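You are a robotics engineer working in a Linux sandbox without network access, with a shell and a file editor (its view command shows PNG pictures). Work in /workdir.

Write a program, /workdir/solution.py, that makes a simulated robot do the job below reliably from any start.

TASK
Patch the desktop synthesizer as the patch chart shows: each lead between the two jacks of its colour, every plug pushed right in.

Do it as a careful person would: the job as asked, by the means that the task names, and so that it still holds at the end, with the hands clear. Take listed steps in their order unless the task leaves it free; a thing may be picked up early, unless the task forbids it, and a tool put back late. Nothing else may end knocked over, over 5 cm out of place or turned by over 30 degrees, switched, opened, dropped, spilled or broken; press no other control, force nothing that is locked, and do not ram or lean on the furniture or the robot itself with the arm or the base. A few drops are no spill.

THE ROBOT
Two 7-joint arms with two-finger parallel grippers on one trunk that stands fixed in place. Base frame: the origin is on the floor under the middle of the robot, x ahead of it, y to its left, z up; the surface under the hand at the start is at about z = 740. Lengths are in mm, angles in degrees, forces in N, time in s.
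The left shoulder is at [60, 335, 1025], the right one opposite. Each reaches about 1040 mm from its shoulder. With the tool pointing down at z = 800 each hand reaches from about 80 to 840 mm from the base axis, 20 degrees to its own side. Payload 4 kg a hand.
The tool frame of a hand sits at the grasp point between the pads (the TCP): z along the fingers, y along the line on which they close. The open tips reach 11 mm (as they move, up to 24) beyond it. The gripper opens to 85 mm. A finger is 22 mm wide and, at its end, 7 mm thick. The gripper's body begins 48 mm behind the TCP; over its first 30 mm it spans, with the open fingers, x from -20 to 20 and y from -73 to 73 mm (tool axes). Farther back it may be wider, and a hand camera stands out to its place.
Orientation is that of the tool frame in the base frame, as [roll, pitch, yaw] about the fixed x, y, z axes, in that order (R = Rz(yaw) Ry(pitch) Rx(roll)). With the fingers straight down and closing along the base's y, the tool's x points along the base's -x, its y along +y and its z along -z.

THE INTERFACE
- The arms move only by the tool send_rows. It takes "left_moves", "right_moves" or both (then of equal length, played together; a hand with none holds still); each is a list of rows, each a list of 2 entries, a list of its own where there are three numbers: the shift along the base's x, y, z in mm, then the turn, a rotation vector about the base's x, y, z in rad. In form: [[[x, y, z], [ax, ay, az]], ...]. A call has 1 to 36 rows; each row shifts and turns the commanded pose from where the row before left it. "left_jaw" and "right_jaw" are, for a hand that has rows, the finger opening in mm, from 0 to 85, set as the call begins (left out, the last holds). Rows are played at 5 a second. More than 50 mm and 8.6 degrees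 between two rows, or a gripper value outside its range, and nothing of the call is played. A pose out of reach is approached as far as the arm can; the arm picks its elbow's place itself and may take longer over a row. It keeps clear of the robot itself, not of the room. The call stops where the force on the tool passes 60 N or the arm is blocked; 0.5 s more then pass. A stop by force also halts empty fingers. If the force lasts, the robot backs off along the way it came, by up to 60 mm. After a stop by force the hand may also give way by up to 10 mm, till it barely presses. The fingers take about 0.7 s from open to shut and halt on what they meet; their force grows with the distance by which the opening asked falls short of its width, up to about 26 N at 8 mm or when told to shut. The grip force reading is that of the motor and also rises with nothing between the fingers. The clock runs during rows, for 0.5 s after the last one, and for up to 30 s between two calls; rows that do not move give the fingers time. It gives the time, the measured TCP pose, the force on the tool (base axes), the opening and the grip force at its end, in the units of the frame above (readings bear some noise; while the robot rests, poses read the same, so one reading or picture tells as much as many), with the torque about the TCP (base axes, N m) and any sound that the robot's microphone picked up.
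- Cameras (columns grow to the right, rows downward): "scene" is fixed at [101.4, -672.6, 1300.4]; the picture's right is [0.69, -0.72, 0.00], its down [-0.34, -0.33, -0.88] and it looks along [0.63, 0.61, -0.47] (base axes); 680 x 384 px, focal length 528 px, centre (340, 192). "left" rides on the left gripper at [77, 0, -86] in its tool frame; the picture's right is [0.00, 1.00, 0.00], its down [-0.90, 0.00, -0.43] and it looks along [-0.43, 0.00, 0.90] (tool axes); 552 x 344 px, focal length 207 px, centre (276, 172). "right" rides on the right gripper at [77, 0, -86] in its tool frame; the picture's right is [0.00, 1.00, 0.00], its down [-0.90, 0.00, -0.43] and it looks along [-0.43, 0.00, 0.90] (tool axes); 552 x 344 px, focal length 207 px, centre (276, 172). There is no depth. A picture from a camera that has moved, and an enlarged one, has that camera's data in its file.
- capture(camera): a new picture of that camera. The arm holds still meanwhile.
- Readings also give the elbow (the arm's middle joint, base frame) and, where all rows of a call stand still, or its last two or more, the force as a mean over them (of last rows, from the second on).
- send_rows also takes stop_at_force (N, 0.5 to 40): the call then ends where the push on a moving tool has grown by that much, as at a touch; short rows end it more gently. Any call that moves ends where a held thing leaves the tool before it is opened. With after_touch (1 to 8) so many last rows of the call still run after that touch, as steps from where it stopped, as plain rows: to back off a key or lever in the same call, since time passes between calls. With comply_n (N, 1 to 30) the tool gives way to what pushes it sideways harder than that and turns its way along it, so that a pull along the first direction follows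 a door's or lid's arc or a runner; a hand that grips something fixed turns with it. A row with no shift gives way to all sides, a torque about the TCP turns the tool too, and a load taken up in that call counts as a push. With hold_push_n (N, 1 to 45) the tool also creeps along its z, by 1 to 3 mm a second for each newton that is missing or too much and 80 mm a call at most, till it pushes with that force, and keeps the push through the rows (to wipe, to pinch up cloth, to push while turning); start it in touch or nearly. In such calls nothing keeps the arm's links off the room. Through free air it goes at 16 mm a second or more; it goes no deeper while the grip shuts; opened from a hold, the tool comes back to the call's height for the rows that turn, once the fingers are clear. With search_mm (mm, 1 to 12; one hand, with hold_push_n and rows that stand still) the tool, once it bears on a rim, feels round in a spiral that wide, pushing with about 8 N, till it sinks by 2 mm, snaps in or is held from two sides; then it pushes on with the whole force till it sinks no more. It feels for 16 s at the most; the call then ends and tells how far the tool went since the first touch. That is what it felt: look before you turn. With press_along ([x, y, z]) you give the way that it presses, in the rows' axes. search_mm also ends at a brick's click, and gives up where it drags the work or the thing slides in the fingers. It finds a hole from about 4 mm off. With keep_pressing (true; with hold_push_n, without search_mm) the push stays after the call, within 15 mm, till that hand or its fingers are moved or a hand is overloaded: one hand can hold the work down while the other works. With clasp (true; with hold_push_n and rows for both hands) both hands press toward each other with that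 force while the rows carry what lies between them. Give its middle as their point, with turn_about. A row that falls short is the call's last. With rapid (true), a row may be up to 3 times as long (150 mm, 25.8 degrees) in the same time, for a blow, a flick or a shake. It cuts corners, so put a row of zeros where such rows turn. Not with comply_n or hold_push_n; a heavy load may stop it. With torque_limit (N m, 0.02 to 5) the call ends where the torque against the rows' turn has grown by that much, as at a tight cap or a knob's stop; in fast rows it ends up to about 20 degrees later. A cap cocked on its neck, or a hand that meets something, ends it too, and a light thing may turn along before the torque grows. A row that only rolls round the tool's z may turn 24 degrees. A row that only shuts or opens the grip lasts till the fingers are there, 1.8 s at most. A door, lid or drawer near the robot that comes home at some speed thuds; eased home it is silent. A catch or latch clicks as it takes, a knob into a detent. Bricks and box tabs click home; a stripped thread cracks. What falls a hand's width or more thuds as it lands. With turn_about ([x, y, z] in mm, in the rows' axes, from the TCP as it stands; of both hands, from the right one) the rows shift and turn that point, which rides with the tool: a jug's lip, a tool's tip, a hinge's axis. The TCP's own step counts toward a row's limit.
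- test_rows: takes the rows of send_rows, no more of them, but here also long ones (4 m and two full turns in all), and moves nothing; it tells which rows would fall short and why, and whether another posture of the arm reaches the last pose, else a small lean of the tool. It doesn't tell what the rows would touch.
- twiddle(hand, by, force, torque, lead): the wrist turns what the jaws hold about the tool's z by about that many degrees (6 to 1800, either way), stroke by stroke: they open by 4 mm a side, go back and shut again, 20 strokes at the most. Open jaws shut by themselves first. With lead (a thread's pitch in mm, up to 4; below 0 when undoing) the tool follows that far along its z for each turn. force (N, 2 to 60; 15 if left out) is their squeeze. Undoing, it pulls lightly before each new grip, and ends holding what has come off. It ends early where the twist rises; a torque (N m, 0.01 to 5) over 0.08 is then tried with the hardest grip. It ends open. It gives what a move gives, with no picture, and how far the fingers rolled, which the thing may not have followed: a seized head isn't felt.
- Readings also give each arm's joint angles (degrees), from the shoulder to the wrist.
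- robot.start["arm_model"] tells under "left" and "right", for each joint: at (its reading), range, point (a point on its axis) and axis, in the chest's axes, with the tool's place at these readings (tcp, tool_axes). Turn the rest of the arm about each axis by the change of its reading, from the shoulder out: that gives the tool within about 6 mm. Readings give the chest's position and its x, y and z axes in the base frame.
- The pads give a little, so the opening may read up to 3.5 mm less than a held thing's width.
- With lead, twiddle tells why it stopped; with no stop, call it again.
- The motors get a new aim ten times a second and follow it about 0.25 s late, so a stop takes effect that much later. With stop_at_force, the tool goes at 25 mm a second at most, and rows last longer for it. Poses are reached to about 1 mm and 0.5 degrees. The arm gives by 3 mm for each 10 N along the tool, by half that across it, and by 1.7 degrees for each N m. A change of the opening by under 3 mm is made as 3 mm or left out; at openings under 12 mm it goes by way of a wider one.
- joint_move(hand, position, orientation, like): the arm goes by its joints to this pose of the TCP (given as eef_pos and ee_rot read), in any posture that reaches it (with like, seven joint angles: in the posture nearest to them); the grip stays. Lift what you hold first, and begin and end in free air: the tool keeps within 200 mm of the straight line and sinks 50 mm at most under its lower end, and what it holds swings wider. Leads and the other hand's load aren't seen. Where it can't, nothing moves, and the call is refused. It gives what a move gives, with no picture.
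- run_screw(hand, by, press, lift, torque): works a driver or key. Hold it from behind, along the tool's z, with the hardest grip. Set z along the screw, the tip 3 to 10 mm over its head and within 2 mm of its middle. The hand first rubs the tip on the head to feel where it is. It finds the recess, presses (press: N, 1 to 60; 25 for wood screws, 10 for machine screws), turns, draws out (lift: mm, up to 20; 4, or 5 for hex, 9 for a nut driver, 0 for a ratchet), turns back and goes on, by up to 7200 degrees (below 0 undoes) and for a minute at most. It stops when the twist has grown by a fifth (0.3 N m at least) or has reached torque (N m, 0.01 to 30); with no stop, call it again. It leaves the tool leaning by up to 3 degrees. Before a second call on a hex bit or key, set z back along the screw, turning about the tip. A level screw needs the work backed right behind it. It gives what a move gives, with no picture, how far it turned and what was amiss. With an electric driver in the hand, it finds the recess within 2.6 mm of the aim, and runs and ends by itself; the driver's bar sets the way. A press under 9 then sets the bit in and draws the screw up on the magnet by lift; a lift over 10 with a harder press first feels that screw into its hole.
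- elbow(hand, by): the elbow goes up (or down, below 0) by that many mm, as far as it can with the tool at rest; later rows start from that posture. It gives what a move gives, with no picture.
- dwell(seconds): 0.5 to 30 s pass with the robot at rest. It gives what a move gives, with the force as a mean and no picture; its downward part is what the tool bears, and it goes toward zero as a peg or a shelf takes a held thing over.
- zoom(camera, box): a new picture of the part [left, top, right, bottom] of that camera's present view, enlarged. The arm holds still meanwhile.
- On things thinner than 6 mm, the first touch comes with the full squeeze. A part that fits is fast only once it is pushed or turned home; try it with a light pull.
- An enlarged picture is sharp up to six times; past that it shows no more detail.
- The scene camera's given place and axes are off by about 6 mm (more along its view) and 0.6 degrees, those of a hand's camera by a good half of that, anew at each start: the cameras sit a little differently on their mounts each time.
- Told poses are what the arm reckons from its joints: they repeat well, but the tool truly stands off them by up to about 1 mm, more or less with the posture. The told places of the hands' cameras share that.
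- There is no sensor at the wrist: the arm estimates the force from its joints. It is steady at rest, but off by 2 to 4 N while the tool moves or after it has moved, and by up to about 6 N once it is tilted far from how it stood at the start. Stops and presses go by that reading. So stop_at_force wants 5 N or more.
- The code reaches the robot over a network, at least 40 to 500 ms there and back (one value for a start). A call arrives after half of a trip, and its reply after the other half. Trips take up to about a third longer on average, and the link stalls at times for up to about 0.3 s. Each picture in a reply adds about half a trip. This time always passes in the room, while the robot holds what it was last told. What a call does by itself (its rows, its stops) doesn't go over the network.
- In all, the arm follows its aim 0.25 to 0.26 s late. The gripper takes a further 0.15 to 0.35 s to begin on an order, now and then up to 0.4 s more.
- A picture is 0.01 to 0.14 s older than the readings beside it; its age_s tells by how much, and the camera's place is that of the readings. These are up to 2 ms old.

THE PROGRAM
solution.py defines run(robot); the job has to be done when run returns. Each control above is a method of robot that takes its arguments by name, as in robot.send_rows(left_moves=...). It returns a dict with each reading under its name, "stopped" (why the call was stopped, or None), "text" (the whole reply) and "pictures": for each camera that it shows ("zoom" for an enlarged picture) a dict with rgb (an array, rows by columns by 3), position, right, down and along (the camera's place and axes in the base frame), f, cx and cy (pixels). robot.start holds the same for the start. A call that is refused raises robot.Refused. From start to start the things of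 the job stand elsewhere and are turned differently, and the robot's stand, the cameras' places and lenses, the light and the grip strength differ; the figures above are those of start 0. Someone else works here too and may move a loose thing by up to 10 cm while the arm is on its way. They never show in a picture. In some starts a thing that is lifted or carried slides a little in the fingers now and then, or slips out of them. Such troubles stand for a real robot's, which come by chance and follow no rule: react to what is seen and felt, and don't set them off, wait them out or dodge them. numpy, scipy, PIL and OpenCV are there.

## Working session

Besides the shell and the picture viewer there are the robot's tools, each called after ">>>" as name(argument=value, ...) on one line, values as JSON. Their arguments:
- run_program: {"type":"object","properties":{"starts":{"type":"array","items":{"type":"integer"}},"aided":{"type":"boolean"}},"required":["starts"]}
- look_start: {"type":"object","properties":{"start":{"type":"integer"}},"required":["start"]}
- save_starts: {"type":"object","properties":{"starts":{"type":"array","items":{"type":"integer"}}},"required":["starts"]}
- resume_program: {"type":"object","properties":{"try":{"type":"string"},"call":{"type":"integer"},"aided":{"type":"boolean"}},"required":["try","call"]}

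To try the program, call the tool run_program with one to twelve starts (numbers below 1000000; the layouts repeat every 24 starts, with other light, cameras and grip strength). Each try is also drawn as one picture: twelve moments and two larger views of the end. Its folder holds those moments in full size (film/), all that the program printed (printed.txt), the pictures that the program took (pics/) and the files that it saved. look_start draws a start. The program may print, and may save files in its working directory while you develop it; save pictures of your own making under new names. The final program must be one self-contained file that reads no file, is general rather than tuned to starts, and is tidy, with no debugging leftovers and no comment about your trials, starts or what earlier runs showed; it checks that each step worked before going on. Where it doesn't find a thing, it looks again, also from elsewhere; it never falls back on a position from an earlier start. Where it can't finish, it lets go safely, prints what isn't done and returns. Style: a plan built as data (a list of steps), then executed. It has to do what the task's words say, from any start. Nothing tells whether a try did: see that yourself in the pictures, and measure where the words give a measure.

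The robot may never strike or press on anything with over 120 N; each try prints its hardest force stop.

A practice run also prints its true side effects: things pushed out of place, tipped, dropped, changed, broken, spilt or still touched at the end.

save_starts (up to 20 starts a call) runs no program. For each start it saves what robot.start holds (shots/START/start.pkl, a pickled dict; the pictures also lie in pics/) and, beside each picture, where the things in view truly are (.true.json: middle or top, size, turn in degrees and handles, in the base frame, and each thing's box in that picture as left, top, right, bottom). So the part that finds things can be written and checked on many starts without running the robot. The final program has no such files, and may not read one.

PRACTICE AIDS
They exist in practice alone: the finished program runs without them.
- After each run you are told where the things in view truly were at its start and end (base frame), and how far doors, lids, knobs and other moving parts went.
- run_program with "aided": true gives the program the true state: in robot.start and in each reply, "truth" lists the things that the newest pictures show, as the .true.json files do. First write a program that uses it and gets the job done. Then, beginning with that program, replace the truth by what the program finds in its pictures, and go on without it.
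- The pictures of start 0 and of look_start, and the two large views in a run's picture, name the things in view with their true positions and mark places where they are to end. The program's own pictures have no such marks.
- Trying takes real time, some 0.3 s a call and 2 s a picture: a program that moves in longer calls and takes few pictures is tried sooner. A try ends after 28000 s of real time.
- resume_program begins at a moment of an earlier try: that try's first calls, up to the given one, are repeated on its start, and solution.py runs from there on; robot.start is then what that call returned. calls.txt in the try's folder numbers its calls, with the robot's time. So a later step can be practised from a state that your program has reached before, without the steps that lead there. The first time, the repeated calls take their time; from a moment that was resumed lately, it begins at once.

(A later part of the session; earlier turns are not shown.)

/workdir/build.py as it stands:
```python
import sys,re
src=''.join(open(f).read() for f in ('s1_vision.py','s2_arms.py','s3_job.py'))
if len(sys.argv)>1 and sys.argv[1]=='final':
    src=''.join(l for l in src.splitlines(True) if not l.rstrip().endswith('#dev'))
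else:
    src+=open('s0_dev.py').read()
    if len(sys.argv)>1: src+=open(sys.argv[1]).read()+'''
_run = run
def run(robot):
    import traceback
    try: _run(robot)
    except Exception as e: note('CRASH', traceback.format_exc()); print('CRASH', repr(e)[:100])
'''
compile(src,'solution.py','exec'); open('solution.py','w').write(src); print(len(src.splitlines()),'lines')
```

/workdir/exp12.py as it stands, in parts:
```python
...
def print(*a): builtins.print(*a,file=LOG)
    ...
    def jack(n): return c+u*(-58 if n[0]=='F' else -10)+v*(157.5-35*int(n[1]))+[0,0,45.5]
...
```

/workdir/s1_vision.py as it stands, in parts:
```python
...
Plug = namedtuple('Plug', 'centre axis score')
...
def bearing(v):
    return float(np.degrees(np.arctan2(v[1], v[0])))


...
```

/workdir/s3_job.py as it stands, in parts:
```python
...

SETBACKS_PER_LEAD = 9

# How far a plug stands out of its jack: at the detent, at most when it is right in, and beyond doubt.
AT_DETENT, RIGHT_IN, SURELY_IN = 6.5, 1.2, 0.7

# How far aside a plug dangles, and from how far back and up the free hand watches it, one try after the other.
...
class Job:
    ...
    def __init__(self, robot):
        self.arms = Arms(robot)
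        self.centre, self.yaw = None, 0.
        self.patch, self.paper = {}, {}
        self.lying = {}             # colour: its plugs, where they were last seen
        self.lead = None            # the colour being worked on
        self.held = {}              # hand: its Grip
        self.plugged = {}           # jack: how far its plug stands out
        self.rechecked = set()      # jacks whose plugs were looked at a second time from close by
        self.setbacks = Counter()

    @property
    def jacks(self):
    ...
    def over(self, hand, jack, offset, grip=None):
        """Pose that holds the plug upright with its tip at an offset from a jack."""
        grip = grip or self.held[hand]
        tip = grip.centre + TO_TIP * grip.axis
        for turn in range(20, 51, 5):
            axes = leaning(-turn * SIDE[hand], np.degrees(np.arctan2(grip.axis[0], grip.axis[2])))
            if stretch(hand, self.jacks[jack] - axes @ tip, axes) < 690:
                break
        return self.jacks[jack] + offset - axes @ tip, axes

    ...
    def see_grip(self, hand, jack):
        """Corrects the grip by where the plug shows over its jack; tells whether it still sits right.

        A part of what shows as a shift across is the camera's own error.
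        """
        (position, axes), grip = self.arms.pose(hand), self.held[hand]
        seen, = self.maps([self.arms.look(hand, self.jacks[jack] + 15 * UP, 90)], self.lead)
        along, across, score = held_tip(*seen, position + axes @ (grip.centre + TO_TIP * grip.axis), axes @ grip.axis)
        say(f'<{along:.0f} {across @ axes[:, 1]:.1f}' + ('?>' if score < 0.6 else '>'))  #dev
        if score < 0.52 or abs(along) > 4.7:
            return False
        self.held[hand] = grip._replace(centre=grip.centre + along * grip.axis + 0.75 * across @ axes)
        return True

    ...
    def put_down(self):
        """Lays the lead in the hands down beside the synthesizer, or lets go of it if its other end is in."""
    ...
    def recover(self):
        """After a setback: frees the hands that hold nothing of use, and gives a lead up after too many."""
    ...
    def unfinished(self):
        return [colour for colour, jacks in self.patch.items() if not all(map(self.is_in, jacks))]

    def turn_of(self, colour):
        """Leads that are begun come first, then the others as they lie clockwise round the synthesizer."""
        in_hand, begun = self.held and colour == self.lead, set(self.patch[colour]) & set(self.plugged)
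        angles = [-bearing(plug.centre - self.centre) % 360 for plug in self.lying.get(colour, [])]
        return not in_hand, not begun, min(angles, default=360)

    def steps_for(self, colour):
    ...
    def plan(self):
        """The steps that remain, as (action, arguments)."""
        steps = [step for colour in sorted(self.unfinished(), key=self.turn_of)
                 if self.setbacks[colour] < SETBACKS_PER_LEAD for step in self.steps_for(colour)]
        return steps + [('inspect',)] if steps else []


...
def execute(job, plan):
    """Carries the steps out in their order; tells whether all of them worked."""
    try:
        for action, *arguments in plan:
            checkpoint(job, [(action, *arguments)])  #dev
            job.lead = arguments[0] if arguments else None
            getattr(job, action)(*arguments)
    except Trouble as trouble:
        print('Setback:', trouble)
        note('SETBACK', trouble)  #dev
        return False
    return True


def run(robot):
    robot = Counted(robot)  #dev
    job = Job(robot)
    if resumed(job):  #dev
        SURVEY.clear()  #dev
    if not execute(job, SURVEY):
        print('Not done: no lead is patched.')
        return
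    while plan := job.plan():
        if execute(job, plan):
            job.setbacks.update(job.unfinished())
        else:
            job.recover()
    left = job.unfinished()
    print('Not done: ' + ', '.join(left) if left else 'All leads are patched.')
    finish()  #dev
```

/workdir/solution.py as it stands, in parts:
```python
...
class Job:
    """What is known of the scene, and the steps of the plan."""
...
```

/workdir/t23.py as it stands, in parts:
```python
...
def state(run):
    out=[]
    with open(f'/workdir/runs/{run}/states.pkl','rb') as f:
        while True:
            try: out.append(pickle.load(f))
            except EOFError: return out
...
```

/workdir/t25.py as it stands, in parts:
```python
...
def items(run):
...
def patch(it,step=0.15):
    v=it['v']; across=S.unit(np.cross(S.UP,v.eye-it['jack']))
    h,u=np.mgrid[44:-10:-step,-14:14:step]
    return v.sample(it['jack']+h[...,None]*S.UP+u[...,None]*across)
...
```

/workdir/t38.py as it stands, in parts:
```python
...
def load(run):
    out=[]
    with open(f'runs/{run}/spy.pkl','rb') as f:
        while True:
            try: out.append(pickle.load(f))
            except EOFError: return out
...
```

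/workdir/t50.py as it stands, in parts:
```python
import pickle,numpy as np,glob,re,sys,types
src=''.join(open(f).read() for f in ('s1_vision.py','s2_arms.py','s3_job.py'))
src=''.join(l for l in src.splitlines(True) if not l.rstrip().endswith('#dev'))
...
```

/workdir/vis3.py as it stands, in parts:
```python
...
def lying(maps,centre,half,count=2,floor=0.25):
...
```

>>> run_program(starts=[296,272,248,128,32,8,160,242,288,298])

```text
start 296: the program ran to its end; ended at 79 s after 40 calls; force stops 0; side effects: patch yellow a is still touched; patch yellow b is still touched; picture: runs/054_start296/film.png
truly, at the start (base frame, mm): red synth lead middle [648.0, -126.0, 756.0]; red patch plug middle [634.0, -17.0, 760.0], turned 179.0 degrees; red patch plug middle [672.0, -18.0, 760.0], turned -3.0 degrees; blue synth lead middle [755.0, 563.0, 756.0]; blue patch plug middle [731.0, 455.0, 760.0], turned 175.0 degrees; blue patch plug middle [769.0, 454.0, 760.0], turned -1.0 degrees; yellow synth lead middle [800.0, -132.0, 756.0]; yellow patch plug middle [786.0, -24.0, 760.0], turned 179.0 degrees; yellow patch plug middle [824.0, -25.0, 760.0], turned -3.0 degrees; green synth lead middle [603.0, 569.0, 756.0]; green patch plug middle [579.0, 462.0, 760.0], turned 175.0 degrees; green patch plug middle [617.0, 460.0, 760.0], turned 0.0 degrees; orange synth lead middle [831.0, 559.0, 756.0]; orange patch plug middle [807.0, 452.0, 760.0], turned 176.0 degrees; orange patch plug middle [845.0, 450.0, 760.0], turned -1.0 degrees; purple synth lead middle [724.0, -129.0, 756.0]
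truly, at the end (base frame, mm): red synth lead middle [648.0, -126.0, 756.0]; red patch plug middle [634.0, -17.0, 760.0], turned 179.0 degrees; red patch plug middle [672.0, -18.0, 760.0], turned -3.0 degrees; blue synth lead middle [755.0, 563.0, 756.0]; blue patch plug middle [731.0, 455.0, 760.0], turned 177.0 degrees; blue patch plug middle [769.0, 454.0, 760.0], turned -2.0 degrees; yellow synth lead middle [555.0, 102.0, 1117.0]; yellow patch plug middle [523.0, 118.0, 1199.0], turned 21.0 degrees; yellow patch plug middle [573.0, 105.0, 926.0], turned 135.0 degrees; green synth lead middle [603.0, 569.0, 756.0]; green patch plug middle [579.0, 462.0, 760.0], turned 177.0 degrees; green patch plug middle [617.0, 460.0, 760.0], turned -2.0 degrees; orange synth lead middle [831.0, 559.0, 756.0]; orange patch plug middle [807.0, 452.0, 760.0], turned 177.0 degrees; orange patch plug middle [845.0, 450.0, 760.0], turned -2.0 degrees; purple synth lead middle [724.0, -129.0, 756.0]
CRASH RuntimeError('stop')

start 272: the program ran to its end; ended at 68 s after 39 calls; force stops 0; side effects: patch yellow a is still touched; patch yellow b is still touched; picture: runs/054_start272/film.png
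truly, at the start (base frame, mm): red synth lead middle [648.0, -126.0, 756.0]; red patch plug middle [634.0, -17.0, 760.0], turned 179.0 degrees; red patch plug middle [672.0, -18.0, 760.0], turned -3.0 degrees; blue synth lead middle [755.0, 563.0, 756.0]; blue patch plug middle [731.0, 455.0, 760.0], turned 175.0 degrees; blue patch plug middle [769.0, 454.0, 760.0], turned -1.0 degrees; yellow synth lead middle [800.0, -132.0, 756.0]; yellow patch plug middle [786.0, -24.0, 760.0], turned 179.0 degrees; yellow patch plug middle [824.0, -25.0, 760.0], turned -3.0 degrees; green synth lead middle [603.0, 569.0, 756.0]; green patch plug middle [579.0, 462.0, 760.0], turned 175.0 degrees; green patch plug middle [617.0, 460.0, 760.0], turned 0.0 degrees; orange synth lead middle [831.0, 559.0, 756.0]; orange patch plug middle [807.0, 452.0, 760.0], turned 176.0 degrees; orange patch plug middle [845.0, 450.0, 760.0], turned -1.0 degrees; purple synth lead middle [724.0, -129.0, 756.0]
truly, at the end (base frame, mm): red synth lead middle [648.0, -126.0, 756.0]; red patch plug middle [634.0, -17.0, 760.0], turned 179.0 degrees; red patch plug middle [672.0, -18.0, 760.0], turned -3.0 degrees; blue synth lead middle [755.0, 563.0, 756.0]; blue patch plug middle [731.0, 455.0, 760.0], turned 177.0 degrees; blue patch plug middle [769.0, 454.0, 760.0], turned -2.0 degrees; yellow synth lead middle [553.0, 102.0, 1116.0]; yellow patch plug middle [522.0, 118.0, 1199.0], turned 30.0 degrees; yellow patch plug middle [571.0, 105.0, 926.0], turned 135.0 degrees; green synth lead middle [603.0, 569.0, 756.0]; green patch plug middle [579.0, 462.0, 760.0], turned 176.0 degrees; green patch plug middle [617.0, 460.0, 760.0], turned -2.0 degrees; orange synth lead middle [831.0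, 559.0, 756.0]; orange patch plug middle [807.0, 452.0, 760.0], turned 177.0 degrees; orange patch plug middle [845.0, 450.0, 760.0], turned -2.0 degrees; purple synth lead middle [724.0, -129.0, 756.0]
CRASH RuntimeError('stop')

start 248: the program ran to its end; ended at 72 s after 39 calls; force stops 0; side effects: patch yellow a is still touched; patch yellow b is still touched; picture: runs/054_start248/film.png
truly, at the start (base frame, mm): red synth lead middle [648.0, -125.0, 756.0]; red patch plug middle [634.0, -17.0, 760.0], turned 179.0 degrees; red patch plug middle [672.0, -18.0, 760.0], turned -3.0 degrees; blue synth lead middle [754.0, 563.0, 756.0]; blue patch plug middle [731.0, 456.0, 760.0], turned 175.0 degrees; blue patch plug middle [769.0, 454.0, 760.0], turned -1.0 degrees; yellow synth lead middle [800.0, -132.0, 756.0]; yellow patch plug middle [786.0, -23.0, 760.0], turned 179.0 degrees; yellow patch plug middle [824.0, -25.0, 760.0], turned -3.0 degrees; green synth lead middle [603.0, 570.0, 756.0]; green patch plug middle [579.0, 462.0, 760.0], turned 175.0 degrees; green patch plug middle [617.0, 461.0, 760.0], turned 0.0 degrees; orange synth lead middle [830.0, 560.0, 756.0]; orange patch plug middle [807.0, 452.0, 760.0], turned 176.0 degrees; orange patch plug middle [845.0, 451.0, 760.0], turned 0.0 degrees; purple synth lead middle [724.0, -129.0, 756.0]
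truly, at the end (base frame, mm): red synth lead middle [648.0, -125.0, 756.0]; red patch plug middle [634.0, -17.0, 760.0], turned 179.0 degrees; red patch plug middle [672.0, -18.0, 760.0], turned -3.0 degrees; blue synth lead middle [754.0, 563.0, 756.0]; blue patch plug middle [731.0, 456.0, 760.0], turned 177.0 degrees; blue patch plug middle [769.0, 454.0, 760.0], turned -2.0 degrees; yellow synth lead middle [558.0, 112.0, 1121.0]; yellow patch plug middle [521.0, 119.0, 1203.0], turned 27.0 degrees; yellow patch plug middle [574.0, 122.0, 931.0], turned 160.0 degrees; green synth lead middle [603.0, 570.0, 756.0]; green patch plug middle [579.0, 462.0, 760.0], turned 177.0 degrees; green patch plug middle [617.0, 461.0, 760.0], turned -2.0 degrees; orange synth lead middle [830.0, 560.0, 756.0]; orange patch plug middle [807.0, 452.0, 760.0], turned 177.0 degrees; orange patch plug middle [845.0, 451.0, 760.0], turned -2.0 degrees; purple synth lead middle [724.0, -129.0, 756.0]
CRASH RuntimeError('stop')

start 128: the program ran to its end; ended at 103 s after 40 calls; force stops 0; side effects: patch yellow a is still touched; patch yellow b is still touched; picture: runs/054_start128/film.png
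truly, at the start (base frame, mm): red synth lead middle [648.0, -126.0, 756.0]; red patch plug middle [634.0, -17.0, 760.0], turned 179.0 degrees; red patch plug middle [672.0, -18.0, 760.0], turned -3.0 degrees; blue synth lead middle [755.0, 563.0, 756.0]; blue patch plug middle [731.0, 455.0, 760.0], turned 175.0 degrees; blue patch plug middle [769.0, 454.0, 760.0], turned -1.0 degrees; yellow synth lead middle [800.0, -132.0, 756.0]; yellow patch plug middle [786.0, -24.0, 760.0], turned 179.0 degrees; yellow patch plug middle [824.0, -25.0, 760.0], turned -3.0 degrees; green synth lead middle [603.0, 569.0, 756.0]; green patch plug middle [579.0, 462.0, 760.0], turned 175.0 degrees; green patch plug middle [617.0, 460.0, 760.0], turned 0.0 degrees; orange synth lead middle [831.0, 559.0, 756.0]; orange patch plug middle [807.0, 452.0, 760.0], turned 176.0 degrees; orange patch plug middle [845.0, 450.0, 760.0], turned -1.0 degrees; purple synth lead middle [724.0, -129.0, 756.0]
truly, at the end (base frame, mm): red synth lead middle [648.0, -126.0, 756.0]; red patch plug middle [634.0, -17.0, 760.0], turned 179.0 degrees; red patch plug middle [672.0, -18.0, 760.0], turned -3.0 degrees; blue synth lead middle [755.0, 563.0, 756.0]; blue patch plug middle [731.0, 455.0, 760.0], turned 177.0 degrees; blue patch plug middle [769.0, 454.0, 760.0], turned -2.0 degrees; yellow synth lead middle [555.0, 104.0, 1119.0]; yellow patch plug middle [521.0, 119.0, 1202.0], turned 24.0 degrees; yellow patch plug middle [572.0, 109.0, 929.0], turned 143.0 degrees; green synth lead middle [603.0, 569.0, 756.0]; green patch plug middle [579.0, 462.0, 760.0], turned 176.0 degrees; green patch plug middle [617.0, 460.0, 760.0], turned -2.0 degrees; orange synth lead middle [831.0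, 559.0, 756.0]; orange patch plug middle [807.0, 452.0, 760.0], turned 176.0 degrees; orange patch plug middle [845.0, 450.0, 760.0], turned -2.0 degrees; purple synth lead middle [724.0, -129.0, 756.0]
CRASH RuntimeError('stop')

start 32: the program ran to its end; ended at 82 s after 40 calls; force stops 0; side effects: patch yellow a is still touched; patch yellow b is still touched; picture: runs/054_start32/film.png
truly, at the start (base frame, mm): red synth lead middle [648.0, -126.0, 756.0]; red patch plug middle [634.0, -17.0, 760.0], turned 179.0 degrees; red patch plug middle [672.0, -18.0, 760.0], turned -3.0 degrees; blue synth lead middle [755.0, 563.0, 756.0]; blue patch plug middle [731.0, 455.0, 760.0], turned 175.0 degrees; blue patch plug middle [769.0, 454.0, 760.0], turned -1.0 degrees; yellow synth lead middle [800.0, -132.0, 756.0]; yellow patch plug middle [786.0, -24.0, 760.0], turned 179.0 degrees; yellow patch plug middle [824.0, -25.0, 760.0], turned -3.0 degrees; green synth lead middle [603.0, 569.0, 756.0]; green patch plug middle [579.0, 462.0, 760.0], turned 175.0 degrees; green patch plug middle [617.0, 460.0, 760.0], turned 0.0 degrees; orange synth lead middle [831.0, 559.0, 756.0]; orange patch plug middle [807.0, 452.0, 760.0], turned 176.0 degrees; orange patch plug middle [845.0, 450.0, 760.0], turned -1.0 degrees; purple synth lead middle [724.0, -129.0, 756.0]
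truly, at the end (base frame, mm): red synth lead middle [648.0, -126.0, 756.0]; red patch plug middle [634.0, -17.0, 760.0], turned 179.0 degrees; red patch plug middle [672.0, -18.0, 760.0], turned -4.0 degrees; blue synth lead middle [755.0, 563.0, 756.0]; blue patch plug middle [731.0, 455.0, 760.0], turned 177.0 degrees; blue patch plug middle [769.0, 454.0, 760.0], turned -2.0 degrees; yellow synth lead middle [554.0, 104.0, 1117.0]; yellow patch plug middle [521.0, 119.0, 1200.0], turned 28.0 degrees; yellow patch plug middle [571.0, 107.0, 927.0], turned 139.0 degrees; green synth lead middle [603.0, 569.0, 756.0]; green patch plug middle [579.0, 462.0, 760.0], turned 177.0 degrees; green patch plug middle [617.0, 460.0, 760.0], turned -2.0 degrees; orange synth lead middle [831.0, 559.0, 756.0]; orange patch plug middle [807.0, 452.0, 760.0], turned 177.0 degrees; orange patch plug middle [845.0, 450.0, 760.0], turned -2.0 degrees; purple synth lead middle [724.0, -129.0, 756.0]
CRASH RuntimeError('stop')

start 8: the program ran to its end; ended at 84 s after 40 calls; force stops 0; side effects: patch yellow a is still touched; patch yellow b is still touched; picture: runs/054_start8/film.png
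truly, at the start (base frame, mm): red synth lead middle [648.0, -126.0, 756.0]; red patch plug middle [634.0, -17.0, 760.0], turned 179.0 degrees; red patch plug middle [672.0, -18.0, 760.0], turned -3.0 degrees; blue synth lead middle [755.0, 563.0, 756.0]; blue patch plug middle [731.0, 455.0, 760.0], turned 175.0 degrees; blue patch plug middle [769.0, 454.0, 760.0], turned -1.0 degrees; yellow synth lead middle [800.0, -132.0, 756.0]; yellow patch plug middle [786.0, -24.0, 760.0], turned 179.0 degrees; yellow patch plug middle [824.0, -25.0, 760.0], turned -3.0 degrees; green synth lead middle [603.0, 569.0, 756.0]; green patch plug middle [579.0, 462.0, 760.0], turned 175.0 degrees; green patch plug middle [617.0, 460.0, 760.0], turned 0.0 degrees; orange synth lead middle [831.0, 559.0, 756.0]; orange patch plug middle [807.0, 452.0, 760.0], turned 176.0 degrees; orange patch plug middle [845.0, 450.0, 760.0], turned -1.0 degrees; purple synth lead middle [724.0, -129.0, 756.0]
truly, at the end (base frame, mm): red synth lead middle [648.0, -126.0, 756.0]; red patch plug middle [634.0, -17.0, 760.0], turned 178.0 degrees; red patch plug middle [672.0, -18.0, 760.0], turned -3.0 degrees; blue synth lead middle [755.0, 563.0, 756.0]; blue patch plug middle [731.0, 455.0, 760.0], turned 175.0 degrees; blue patch plug middle [769.0, 454.0, 760.0], turned -1.0 degrees; yellow synth lead middle [554.0, 103.0, 1116.0]; yellow patch plug middle [520.0, 118.0, 1199.0], turned 26.0 degrees; yellow patch plug middle [571.0, 108.0, 926.0], turned 150.0 degrees; green synth lead middle [603.0, 569.0, 756.0]; green patch plug middle [579.0, 462.0, 760.0], turned 175.0 degrees; green patch plug middle [617.0, 460.0, 760.0], turned 0.0 degrees; orange synth lead middle [831.0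, 559.0, 756.0]; orange patch plug middle [807.0, 452.0, 760.0], turned 176.0 degrees; orange patch plug middle [845.0, 450.0, 760.0], turned -1.0 degrees; purple synth lead middle [724.0, -129.0, 756.0]
CRASH RuntimeError('stop')

start 160: the program ran to its end; ended at 68 s after 39 calls; force stops 0; side effects: patch yellow a is still touched; patch yellow b is still touched; picture: runs/054_start160/film.png
truly, at the start (base frame, mm): red synth lead middle [662.0, -332.0, 756.0]; red patch plug middle [643.0, -223.0, 760.0], turned -179.0 degrees; red patch plug middle [681.0, -223.0, 760.0], turned -1.0 degrees; blue synth lead middle [738.0, 361.0, 756.0]; blue patch plug middle [719.0, 253.0, 760.0], turned 178.0 degrees; blue patch plug middle [757.0, 253.0, 760.0], turned 1.0 degrees; yellow synth lead middle [814.0, -332.0, 756.0]; yellow patch plug middle [795.0, -223.0, 760.0], turned -179.0 degrees; yellow patch plug middle [833.0, -223.0, 760.0], turned -1.0 degrees; green synth lead middle [586.0, 361.0, 756.0]; green patch plug middle [567.0, 253.0, 760.0], turned 177.0 degrees; green patch plug middle [605.0, 253.0, 760.0], turned 2.0 degrees; orange synth lead middle [814.0, 361.0, 756.0]; orange patch plug middle [795.0, 253.0, 760.0], turned 178.0 degrees; orange patch plug middle [833.0, 253.0, 760.0], turned 2.0 degrees; purple synth lead middle [738.0, -332.0, 756.0]
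truly, at the end (base frame, mm): red synth lead middle [662.0, -332.0, 756.0]; red patch plug middle [643.0, -223.0, 760.0], turned -178.0 degrees; red patch plug middle [681.0, -223.0, 760.0], turned -1.0 degrees; blue synth lead middle [738.0, 361.0, 756.0]; blue patch plug middle [719.0, 253.0, 760.0], turned 179.0 degrees; blue patch plug middle [757.0, 253.0, 760.0], turned 1.0 degrees; yellow synth lead middle [552.0, -96.0, 1116.0]; yellow patch plug middle [519.0, -85.0, 1200.0], turned 43.0 degrees; yellow patch plug middle [571.0, -95.0, 926.0], turned 128.0 degrees; green synth lead middle [586.0, 361.0, 756.0]; green patch plug middle [567.0, 253.0, 760.0], turned 179.0 degrees; green patch plug middle [605.0, 253.0, 760.0], turned 1.0 degrees; orange synth lead middle [814.0, 361.0, 756.0]; orange patch plug middle [795.0, 253.0, 760.0], turned 179.0 degrees; orange patch plug middle [833.0, 253.0, 760.0], turned 1.0 degrees; purple synth lead middle [738.0, -332.0, 756.0]
CRASH RuntimeError('stop')

start 242: the program ran to its end; ended at 95 s after 40 calls; force stops 0; side effects: patch yellow a is still touched; patch yellow b is still touched; picture: runs/054_start242/film.png
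truly, at the start (base frame, mm): red synth lead middle [651.0, -215.0, 756.0]; red patch plug middle [635.0, -106.0, 760.0], turned 180.0 degrees; red patch plug middle [673.0, -107.0, 760.0], turned -2.0 degrees; blue synth lead middle [748.0, 475.0, 756.0]; blue patch plug middle [726.0, 368.0, 760.0], turned 176.0 degrees; blue patch plug middle [764.0, 367.0, 760.0], turned 0.0 degrees; yellow synth lead middle [803.0, -219.0, 756.0]; yellow patch plug middle [787.0, -110.0, 760.0], turned 180.0 degrees; yellow patch plug middle [825.0, -112.0, 760.0], turned -3.0 degrees; green synth lead middle [596.0, 480.0, 756.0]; green patch plug middle [574.0, 372.0, 760.0], turned 176.0 degrees; green patch plug middle [612.0, 371.0, 760.0], turned 1.0 degrees; orange synth lead middle [824.0, 473.0, 756.0]; orange patch plug middle [802.0, 365.0, 760.0], turned 177.0 degrees; orange patch plug middle [840.0, 364.0, 760.0], turned 0.0 degrees; purple synth lead middle [727.0, -217.0, 756.0]
truly, at the end (base frame, mm): red synth lead middle [651.0, -215.0, 756.0]; red patch plug middle [635.0, -106.0, 760.0], turned 180.0 degrees; red patch plug middle [673.0, -107.0, 760.0], turned -2.0 degrees; blue synth lead middle [748.0, 475.0, 756.0]; blue patch plug middle [726.0, 368.0, 760.0], turned 177.0 degrees; blue patch plug middle [764.0, 367.0, 760.0], turned -1.0 degrees; yellow synth lead middle [549.0, 13.0, 1118.0]; yellow patch plug middle [518.0, 31.0, 1201.0], turned 24.0 degrees; yellow patch plug middle [567.0, 13.0, 928.0], turned 125.0 degrees; green synth lead middle [596.0, 480.0, 756.0]; green patch plug middle [574.0, 372.0, 760.0], turned 177.0 degrees; green patch plug middle [612.0, 371.0, 760.0], turned -1.0 degrees; orange synth lead middle [824.0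, 473.0, 756.0]; orange patch plug middle [802.0, 365.0, 760.0], turned 177.0 degrees; orange patch plug middle [840.0, 364.0, 760.0], turned -1.0 degrees; purple synth lead middle [727.0, -217.0, 756.0]
CRASH RuntimeError('stop')

start 288: the program ran to its end; ended at 66 s after 39 calls; force stops 0; side effects: patch yellow a is still touched; patch yellow b is still touched; picture: runs/054_start288/film.png
truly, at the start (base frame, mm): red synth lead middle [660.0, -328.0, 756.0]; red patch plug middle [640.0, -220.0, 760.0], turned -178.0 degrees; red patch plug middle [678.0, -220.0, 760.0], turned 0.0 degrees; blue synth lead middle [730.0, 365.0, 756.0]; blue patch plug middle [712.0, 256.0, 760.0], turned 178.0 degrees; blue patch plug middle [750.0, 257.0, 760.0], turned 2.0 degrees; yellow synth lead middle [812.0, -327.0, 756.0]; yellow patch plug middle [792.0, -219.0, 760.0], turned -178.0 degrees; yellow patch plug middle [830.0, -219.0, 760.0], turned 0.0 degrees; green synth lead middle [578.0, 363.0, 756.0]; green patch plug middle [560.0, 255.0, 760.0], turned 178.0 degrees; green patch plug middle [598.0, 255.0, 760.0], turned 3.0 degrees; orange synth lead middle [806.0, 365.0, 756.0]; orange patch plug middle [788.0, 257.0, 760.0], turned 179.0 degrees; orange patch plug middle [826.0, 257.0, 760.0], turned 3.0 degrees; purple synth lead middle [736.0, -328.0, 756.0]
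truly, at the end (base frame, mm): red synth lead middle [660.0, -328.0, 756.0]; red patch plug middle [640.0, -220.0, 760.0], turned -178.0 degrees; red patch plug middle [678.0, -220.0, 760.0], turned 0.0 degrees; blue synth lead middle [730.0, 365.0, 756.0]; blue patch plug middle [712.0, 256.0, 760.0], turned 178.0 degrees; blue patch plug middle [750.0, 257.0, 760.0], turned 2.0 degrees; yellow synth lead middle [546.0, -97.0, 1116.0]; yellow patch plug middle [514.0, -82.0, 1200.0], turned 24.0 degrees; yellow patch plug middle [565.0, -94.0, 926.0], turned 132.0 degrees; green synth lead middle [578.0, 363.0, 756.0]; green patch plug middle [560.0, 255.0, 760.0], turned 178.0 degrees; green patch plug middle [598.0, 255.0, 760.0], turned 3.0 degrees; orange synth lead middle [806.0, 365.0, 756.0]; orange patch plug middle [788.0, 257.0, 760.0], turned 179.0 degrees; orange patch plug middle [826.0, 257.0, 760.0], turned 2.0 degrees; purple synth lead middle [736.0, -328.0, 756.0]
CRASH RuntimeError('stop')

start 298: the program ran to its end; ended at 65 s after 39 calls; force stops 0; side effects: patch yellow a is still touched; patch yellow b is still touched; picture: runs/054_start298/film.png
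truly, at the start (base frame, mm): red synth lead middle [658.0, -226.0, 756.0]; red patch plug middle [638.0, -118.0, 760.0], turned -178.0 degrees; red patch plug middle [676.0, -118.0, 760.0], turned 0.0 degrees; blue synth lead middle [727.0, 467.0, 756.0]; blue patch plug middle [709.0, 358.0, 760.0], turned 178.0 degrees; blue patch plug middle [747.0, 359.0, 760.0], turned 2.0 degrees; yellow synth lead middle [810.0, -225.0, 756.0]; yellow patch plug middle [790.0, -117.0, 760.0], turned -178.0 degrees; yellow patch plug middle [828.0, -116.0, 760.0], turned 0.0 degrees; green synth lead middle [575.0, 465.0, 756.0]; green patch plug middle [557.0, 357.0, 760.0], turned 178.0 degrees; green patch plug middle [595.0, 357.0, 760.0], turned 3.0 degrees; orange synth lead middle [803.0, 468.0, 756.0]; orange patch plug middle [785.0, 359.0, 760.0], turned 179.0 degrees; orange patch plug middle [823.0, 360.0, 760.0], turned 3.0 degrees; purple synth lead middle [734.0, -226.0, 756.0]
truly, at the end (base frame, mm): red synth lead middle [658.0, -226.0, 756.0]; red patch plug middle [638.0, -118.0, 760.0], turned -178.0 degrees; red patch plug middle [676.0, -118.0, 760.0], turned 0.0 degrees; blue synth lead middle [727.0, 467.0, 756.0]; blue patch plug middle [709.0, 358.0, 760.0], turned 178.0 degrees; blue patch plug middle [747.0, 359.0, 760.0], turned 2.0 degrees; yellow synth lead middle [545.0, 3.0, 1117.0]; yellow patch plug middle [512.0, 20.0, 1200.0], turned 21.0 degrees; yellow patch plug middle [563.0, 6.0, 927.0], turned 135.0 degrees; green synth lead middle [575.0, 465.0, 756.0]; green patch plug middle [557.0, 357.0, 760.0], turned 178.0 degrees; green patch plug middle [595.0, 357.0, 760.0], turned 3.0 degrees; orange synth lead middle [803.0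, 468.0, 756.0]; orange patch plug middle [785.0, 359.0, 760.0], turned 179.0 degrees; orange patch plug middle [823.0, 360.0, 760.0], turned 3.0 degrees; purple synth lead middle [734.0, -226.0, 756.0]
CRASH RuntimeError('stop')
```

```bash
cd /workdir && python3 - <<'E'
s=open('s3_job.py').read()
def rep(a,b):
    global s
    assert s.count(a)==1,(s.count(a),a)
    s=s.replace(a,b)
rep('''SETBACKS_PER_LEAD = 9
''','''SETBACKS_PER_LEAD = 9

# After so many setbacks in all, the job goes on only till so many seconds have passed since its start.
MANY_SETBACKS, PATIENCE = 5, 2200
''')
rep('''        self.setbacks = Counter()
''','''        self.setbacks = Counter()
        self.began = time.monotonic()
''')
rep('''        """Pose that holds the plug upright with its tip at an offset from a jack."""
''','''        """Pose that holds the plug upright, its tip at an offset from a jack, the hand beside any plug before that."""
''')
rep('''        for turn in range(20, 51, 5):
''','''        for turn in range(40 if jack - 10 in self.plugged else 20, 51, 5):
''')
rep('''        if score < 0.52 or abs(along) > 4.7:
''','''        if score < 0.52 or not -4.7 < along < 7.5:
''')
rep('''    def turn_of(self, colour):
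        """Leads that are begun come first, then the others as they lie clockwise round the synthesizer."""
        in_hand, begun = self.held and colour == self.lead, set(self.patch[colour]) & set(self.plugged)
        angles = [-bearing(plug.centre - self.centre) % 360 for plug in self.lying.get(colour, [])]
        return not in_hand, not begun, min(angles, default=360)
''','''    def may_go_on(self):
        return self.setbacks.total() < MANY_SETBACKS or time.monotonic() - self.began < PATIENCE

    def clockwise(self, colour):
        return min((-bearing(plug.centre - self.centre) % 360 for plug in self.lying.get(colour, [])), default=360)

    def turn_of(self, colour):
        """Leads that are begun come first, then the others as they lie clockwise round the synthesizer.

        A lead comes last if its plug would stand right before an inner jack that a later lead needs.
        """
        jacks = self.patch[colour]
        in_hand, begun = self.held and colour == self.lead, set(jacks) & set(self.plugged)
        later = [jack for other in self.lying if self.clockwise(other) > self.clockwise(colour) for jack in self.patch[other]]
        in_the_way = any(0 < jack < 9 and jack + 10 in later for jack in jacks)
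        return not in_hand, not begun, not self.setbacks[colour], in_the_way, self.clockwise(colour)
''')
rep('''            job.lead = arguments[0] if arguments else None
''','''            if not job.may_go_on():
                return False
            job.lead = arguments[0] if arguments else None
''')
rep('''    except Trouble as trouble:
''','''    except (Trouble, job.arms.robot.Refused) as trouble:
''')
rep('''    while plan := job.plan():
        if execute(job, plan):
            job.setbacks.update(job.unfinished())
        else:
            job.recover()
''','''    while job.may_go_on() and (plan := job.plan()):
        if execute(job, plan):
            job.setbacks.update(job.unfinished())
        else:
            job.recover()
    job.put_down()
''')
open('s3_job.py','w').write(s)
E
sed -n 1,40p s1_vision.py; grep -n "#\|\"\"\"" s1_vision.py | sed -n '8,200p' | cut -c1-170; tail -5 runs/054_start288/calls.txt | cut -c1-300
```

```text
"""Patches the desktop synthesizer as its patch chart shows.

One hand lifts a lead by a plug, the other catches the plug that dangles, and each
pushes its plug into the jack that the chart marks with the lead's colour.
Lengths are in mm, angles in degrees, forces in N.
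"""
from collections import Counter, namedtuple
from functools import partial

import cv2
import numpy as np
from scipy.optimize import least_squares
from scipy.spatial.transform import Rotation, Slerp

UP = np.array([0., 0., 1.])

# The synthesizer: jacks about its middle, front row first, each row from the left.
JACKS = np.array([[x, 157.5 - 35 * column, 0] for x in (-60, -12) for column in range(10)])
PANEL_OVER_BOARD, PANEL_OVER_TABLE = 46.0, 60.0
PANEL_GUESS = np.array([700., 80., 800.])

# A plug, measured from the middle of its body.
RADIUS, HALF_BODY, PIN = 6.0, 12.0, 14.0
TO_TIP = HALF_BODY + PIN

# The inner corner of an open fingertip on the camera's side, in the tool's axes.
OPEN_FINGERTIP = np.array([11., 41.4, 7.4])

# The chart: where it draws the jacks, on a sheet of 400 by 300, and its inks relative to the paper.
CHART_JACKS = np.array([[57.3 + 31.75 * column, v] for v in (178.5, 133) for column in range(10)])
INKS = {'white': (1.02, 1.04, 1.06), 'green': (.25, .68, .35), 'yellow': (1.01, .88, .22),
        'red': (.87, .26, .24), 'pink': (1.04, .64, .86), 'orange': (1.01, .56, .22),
        'purple': (.57, .34, .82), 'blue': (.24, .42, .89)}
UNUSED_JACK = (.58, .59, .58)
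PAPER_OVER_PANEL = np.array([3.22, 3.09, 2.82])

Plug = namedtuple('Plug', 'centre axis score')


# ---------------------------------------------------------------- geometry
70:    """Level grid of points about a centre."""
77:    """A picture with its camera, corrected by an error: shift and turn on its mount, shift of its hand."""
101:        """The picture's values at these places; NaN outside it."""
110:# ---------------------------------------------------------------- the synthesizer
113:    """Rough middle and yaw of a dark panel between two red cheeks, or None."""
133:    """What white paper is to this camera, judged by the dark panel, which is never overexposed."""
140:    """How much each point of a grid looks like a dark hole in a nut."""
151:    """Middle and yaw at which the empty jacks fit the pictures, or None."""
169:    """The empty jacks that show near where they are expected: {number: place}."""
183:    """Middle and yaw refined on the empty jacks that show, or None where too few do."""
186:    note('settle', [n for n, _ in seen])  #dev
196:    """Inner corners of the open fingertips, dark against the board: [(true place, pixel)]."""
217:    """Fits the panel's pose and the errors of both cameras to the jacks and fingertips seen."""
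246:    note('adjust', [len(s) for s in seen], len(tips), misfit(x)[-8:], x[:22], misfit(x).std())  #dev
250:# ---------------------------------------------------------------- the chart
253:    """Corners of the largest light sheet in a picture, top left to bottom right, or None."""
270:    """{colour: its two jacks}, or None where the chart isn't clear."""
297:# ---------------------------------------------------------------- plugs
299:# Outline of a plug as (along the pin, across): body sides, strain relief, front rim, rear rim.
313:    """The picture relative to the paper, with overexposed channels raised to what this ink would give."""
321:    """Per pixel: two chroma values, the lightness, and the likeness to a lead's colour."""
333:    """Points in a plug's body, just inside its outline and just outside, as seen from the eye."""
350:    """How well plugs at these poses explain the pictures, about 0.5 to 0.8 for a true one."""
362:    """Refines a plug's pose by a score; shifts and tilts span how far off its centre and axis may be."""
376:    """Plugs that lie level at the height of this centre and near it, the clearest first."""
404:    """How far the plug in a jack stands out, by the light rim round its top; None where no rim shows."""
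415:    """How clearly the lit rim round a plug's top shows, which it does even where its side is lost in shade."""
425:    """The plug that hangs near the guess, from the colour maps of a view from beside it and one from above."""
449:    """How far a held plug shows off its supposed place, along its axis and across, and how clearly."""
35 57.0 s zoom
36 57.6 s test_rows
37 60.0 s send_rows
38 61.4 s send_rows
39 66.0 s dwell
```

```bash
cd /workdir && sed -i 's/^from collections import Counter, namedtuple/import time\nfrom collections import Counter, namedtuple/' s1_vision.py && python3 build.py final && grep -n "note(\|say(\|keep\|report(\|#dev\|pickle\|open(" solution.py; python3 - <<'E'
import solution as S, numpy as np, ast, builtins, symtable
class R: 
    start={'pictures':{}}
    class Refused(Exception): pass
j=S.Job(R()); j.centre=np.array([694,18,800.]); 
j.patch={'green':(0,14),'yellow':(1,12),'red':(2,16),'white':(3,10),'orange':(4,17),'purple':(5,19),'blue':(6,18),'pink':(9,13)}
import pickle
st=pickle.load(open('runs/053_start288/states.pkl','rb'))
f=open('runs/053_start288/states.pkl','rb')
for i in range(5): n,state,*_=pickle.load(f)
j.patch=state['patch']; j.centre=state['centre']; j.lying={c:[S.Plug(*p[1:]) for p in v] for c,v in state['lying'].items()}
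print(j.patch); print([s[1:] for s in j.plan() if s[0]=='plug_in'], j.may_go_on())
j.put_down()
src=open('solution.py').read()
def walk(t):
    for s in t.get_symbols():
        if s.is_global() and s.is_referenced() and not hasattr(S,s.get_name()) and not hasattr(builtins,s.get_name()): print('UNDEFINED',s.get_name(),t.get_name())
    for c in t.get_children(): walk(c)
walk(symtable.symtable(src,'s','exec'))
print(max(map(len,src.split('\n'))))
E
cp solution.py final_055.py
```

```text
1300 lines
45:    return v / np.linalg.norm(v, axis=-1, keepdims=True)
226:        distance = np.linalg.norm(places - view.eye, axis=-1, keepdims=True)
337:    depth = depth * np.sign(np.sum(depth * ahead, -1, keepdims=True))
353:        own = core[..., :3].mean(-2, keepdims=True)
404:    light = np.log(view.rgb.sum(-1, keepdims=True) + 10)
{'green': [0, 14], 'yellow': [1, 12], 'red': [2, 16], 'white': [3, 10], 'orange': [4, 17], 'purple': [5, 19], 'blue': [6, 18], 'pink': [9, 13]}
[('yellow', 1), ('yellow', 12), ('purple', 5), ('purple', 19), ('red', 2), ('red', 16), ('green', 0), ('green', 14), ('pink', 9), ('pink', 13), ('blue', 6), ('blue', 18), ('orange', 4), ('orange', 17), ('white', 3), ('white', 10)] True
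UNDEFINED x top
UNDEFINED column top
UNDEFINED v top
UNDEFINED s top
UNDEFINED r top
UNDEFINED k top
UNDEFINED hand top
UNDEFINED side top
127
```

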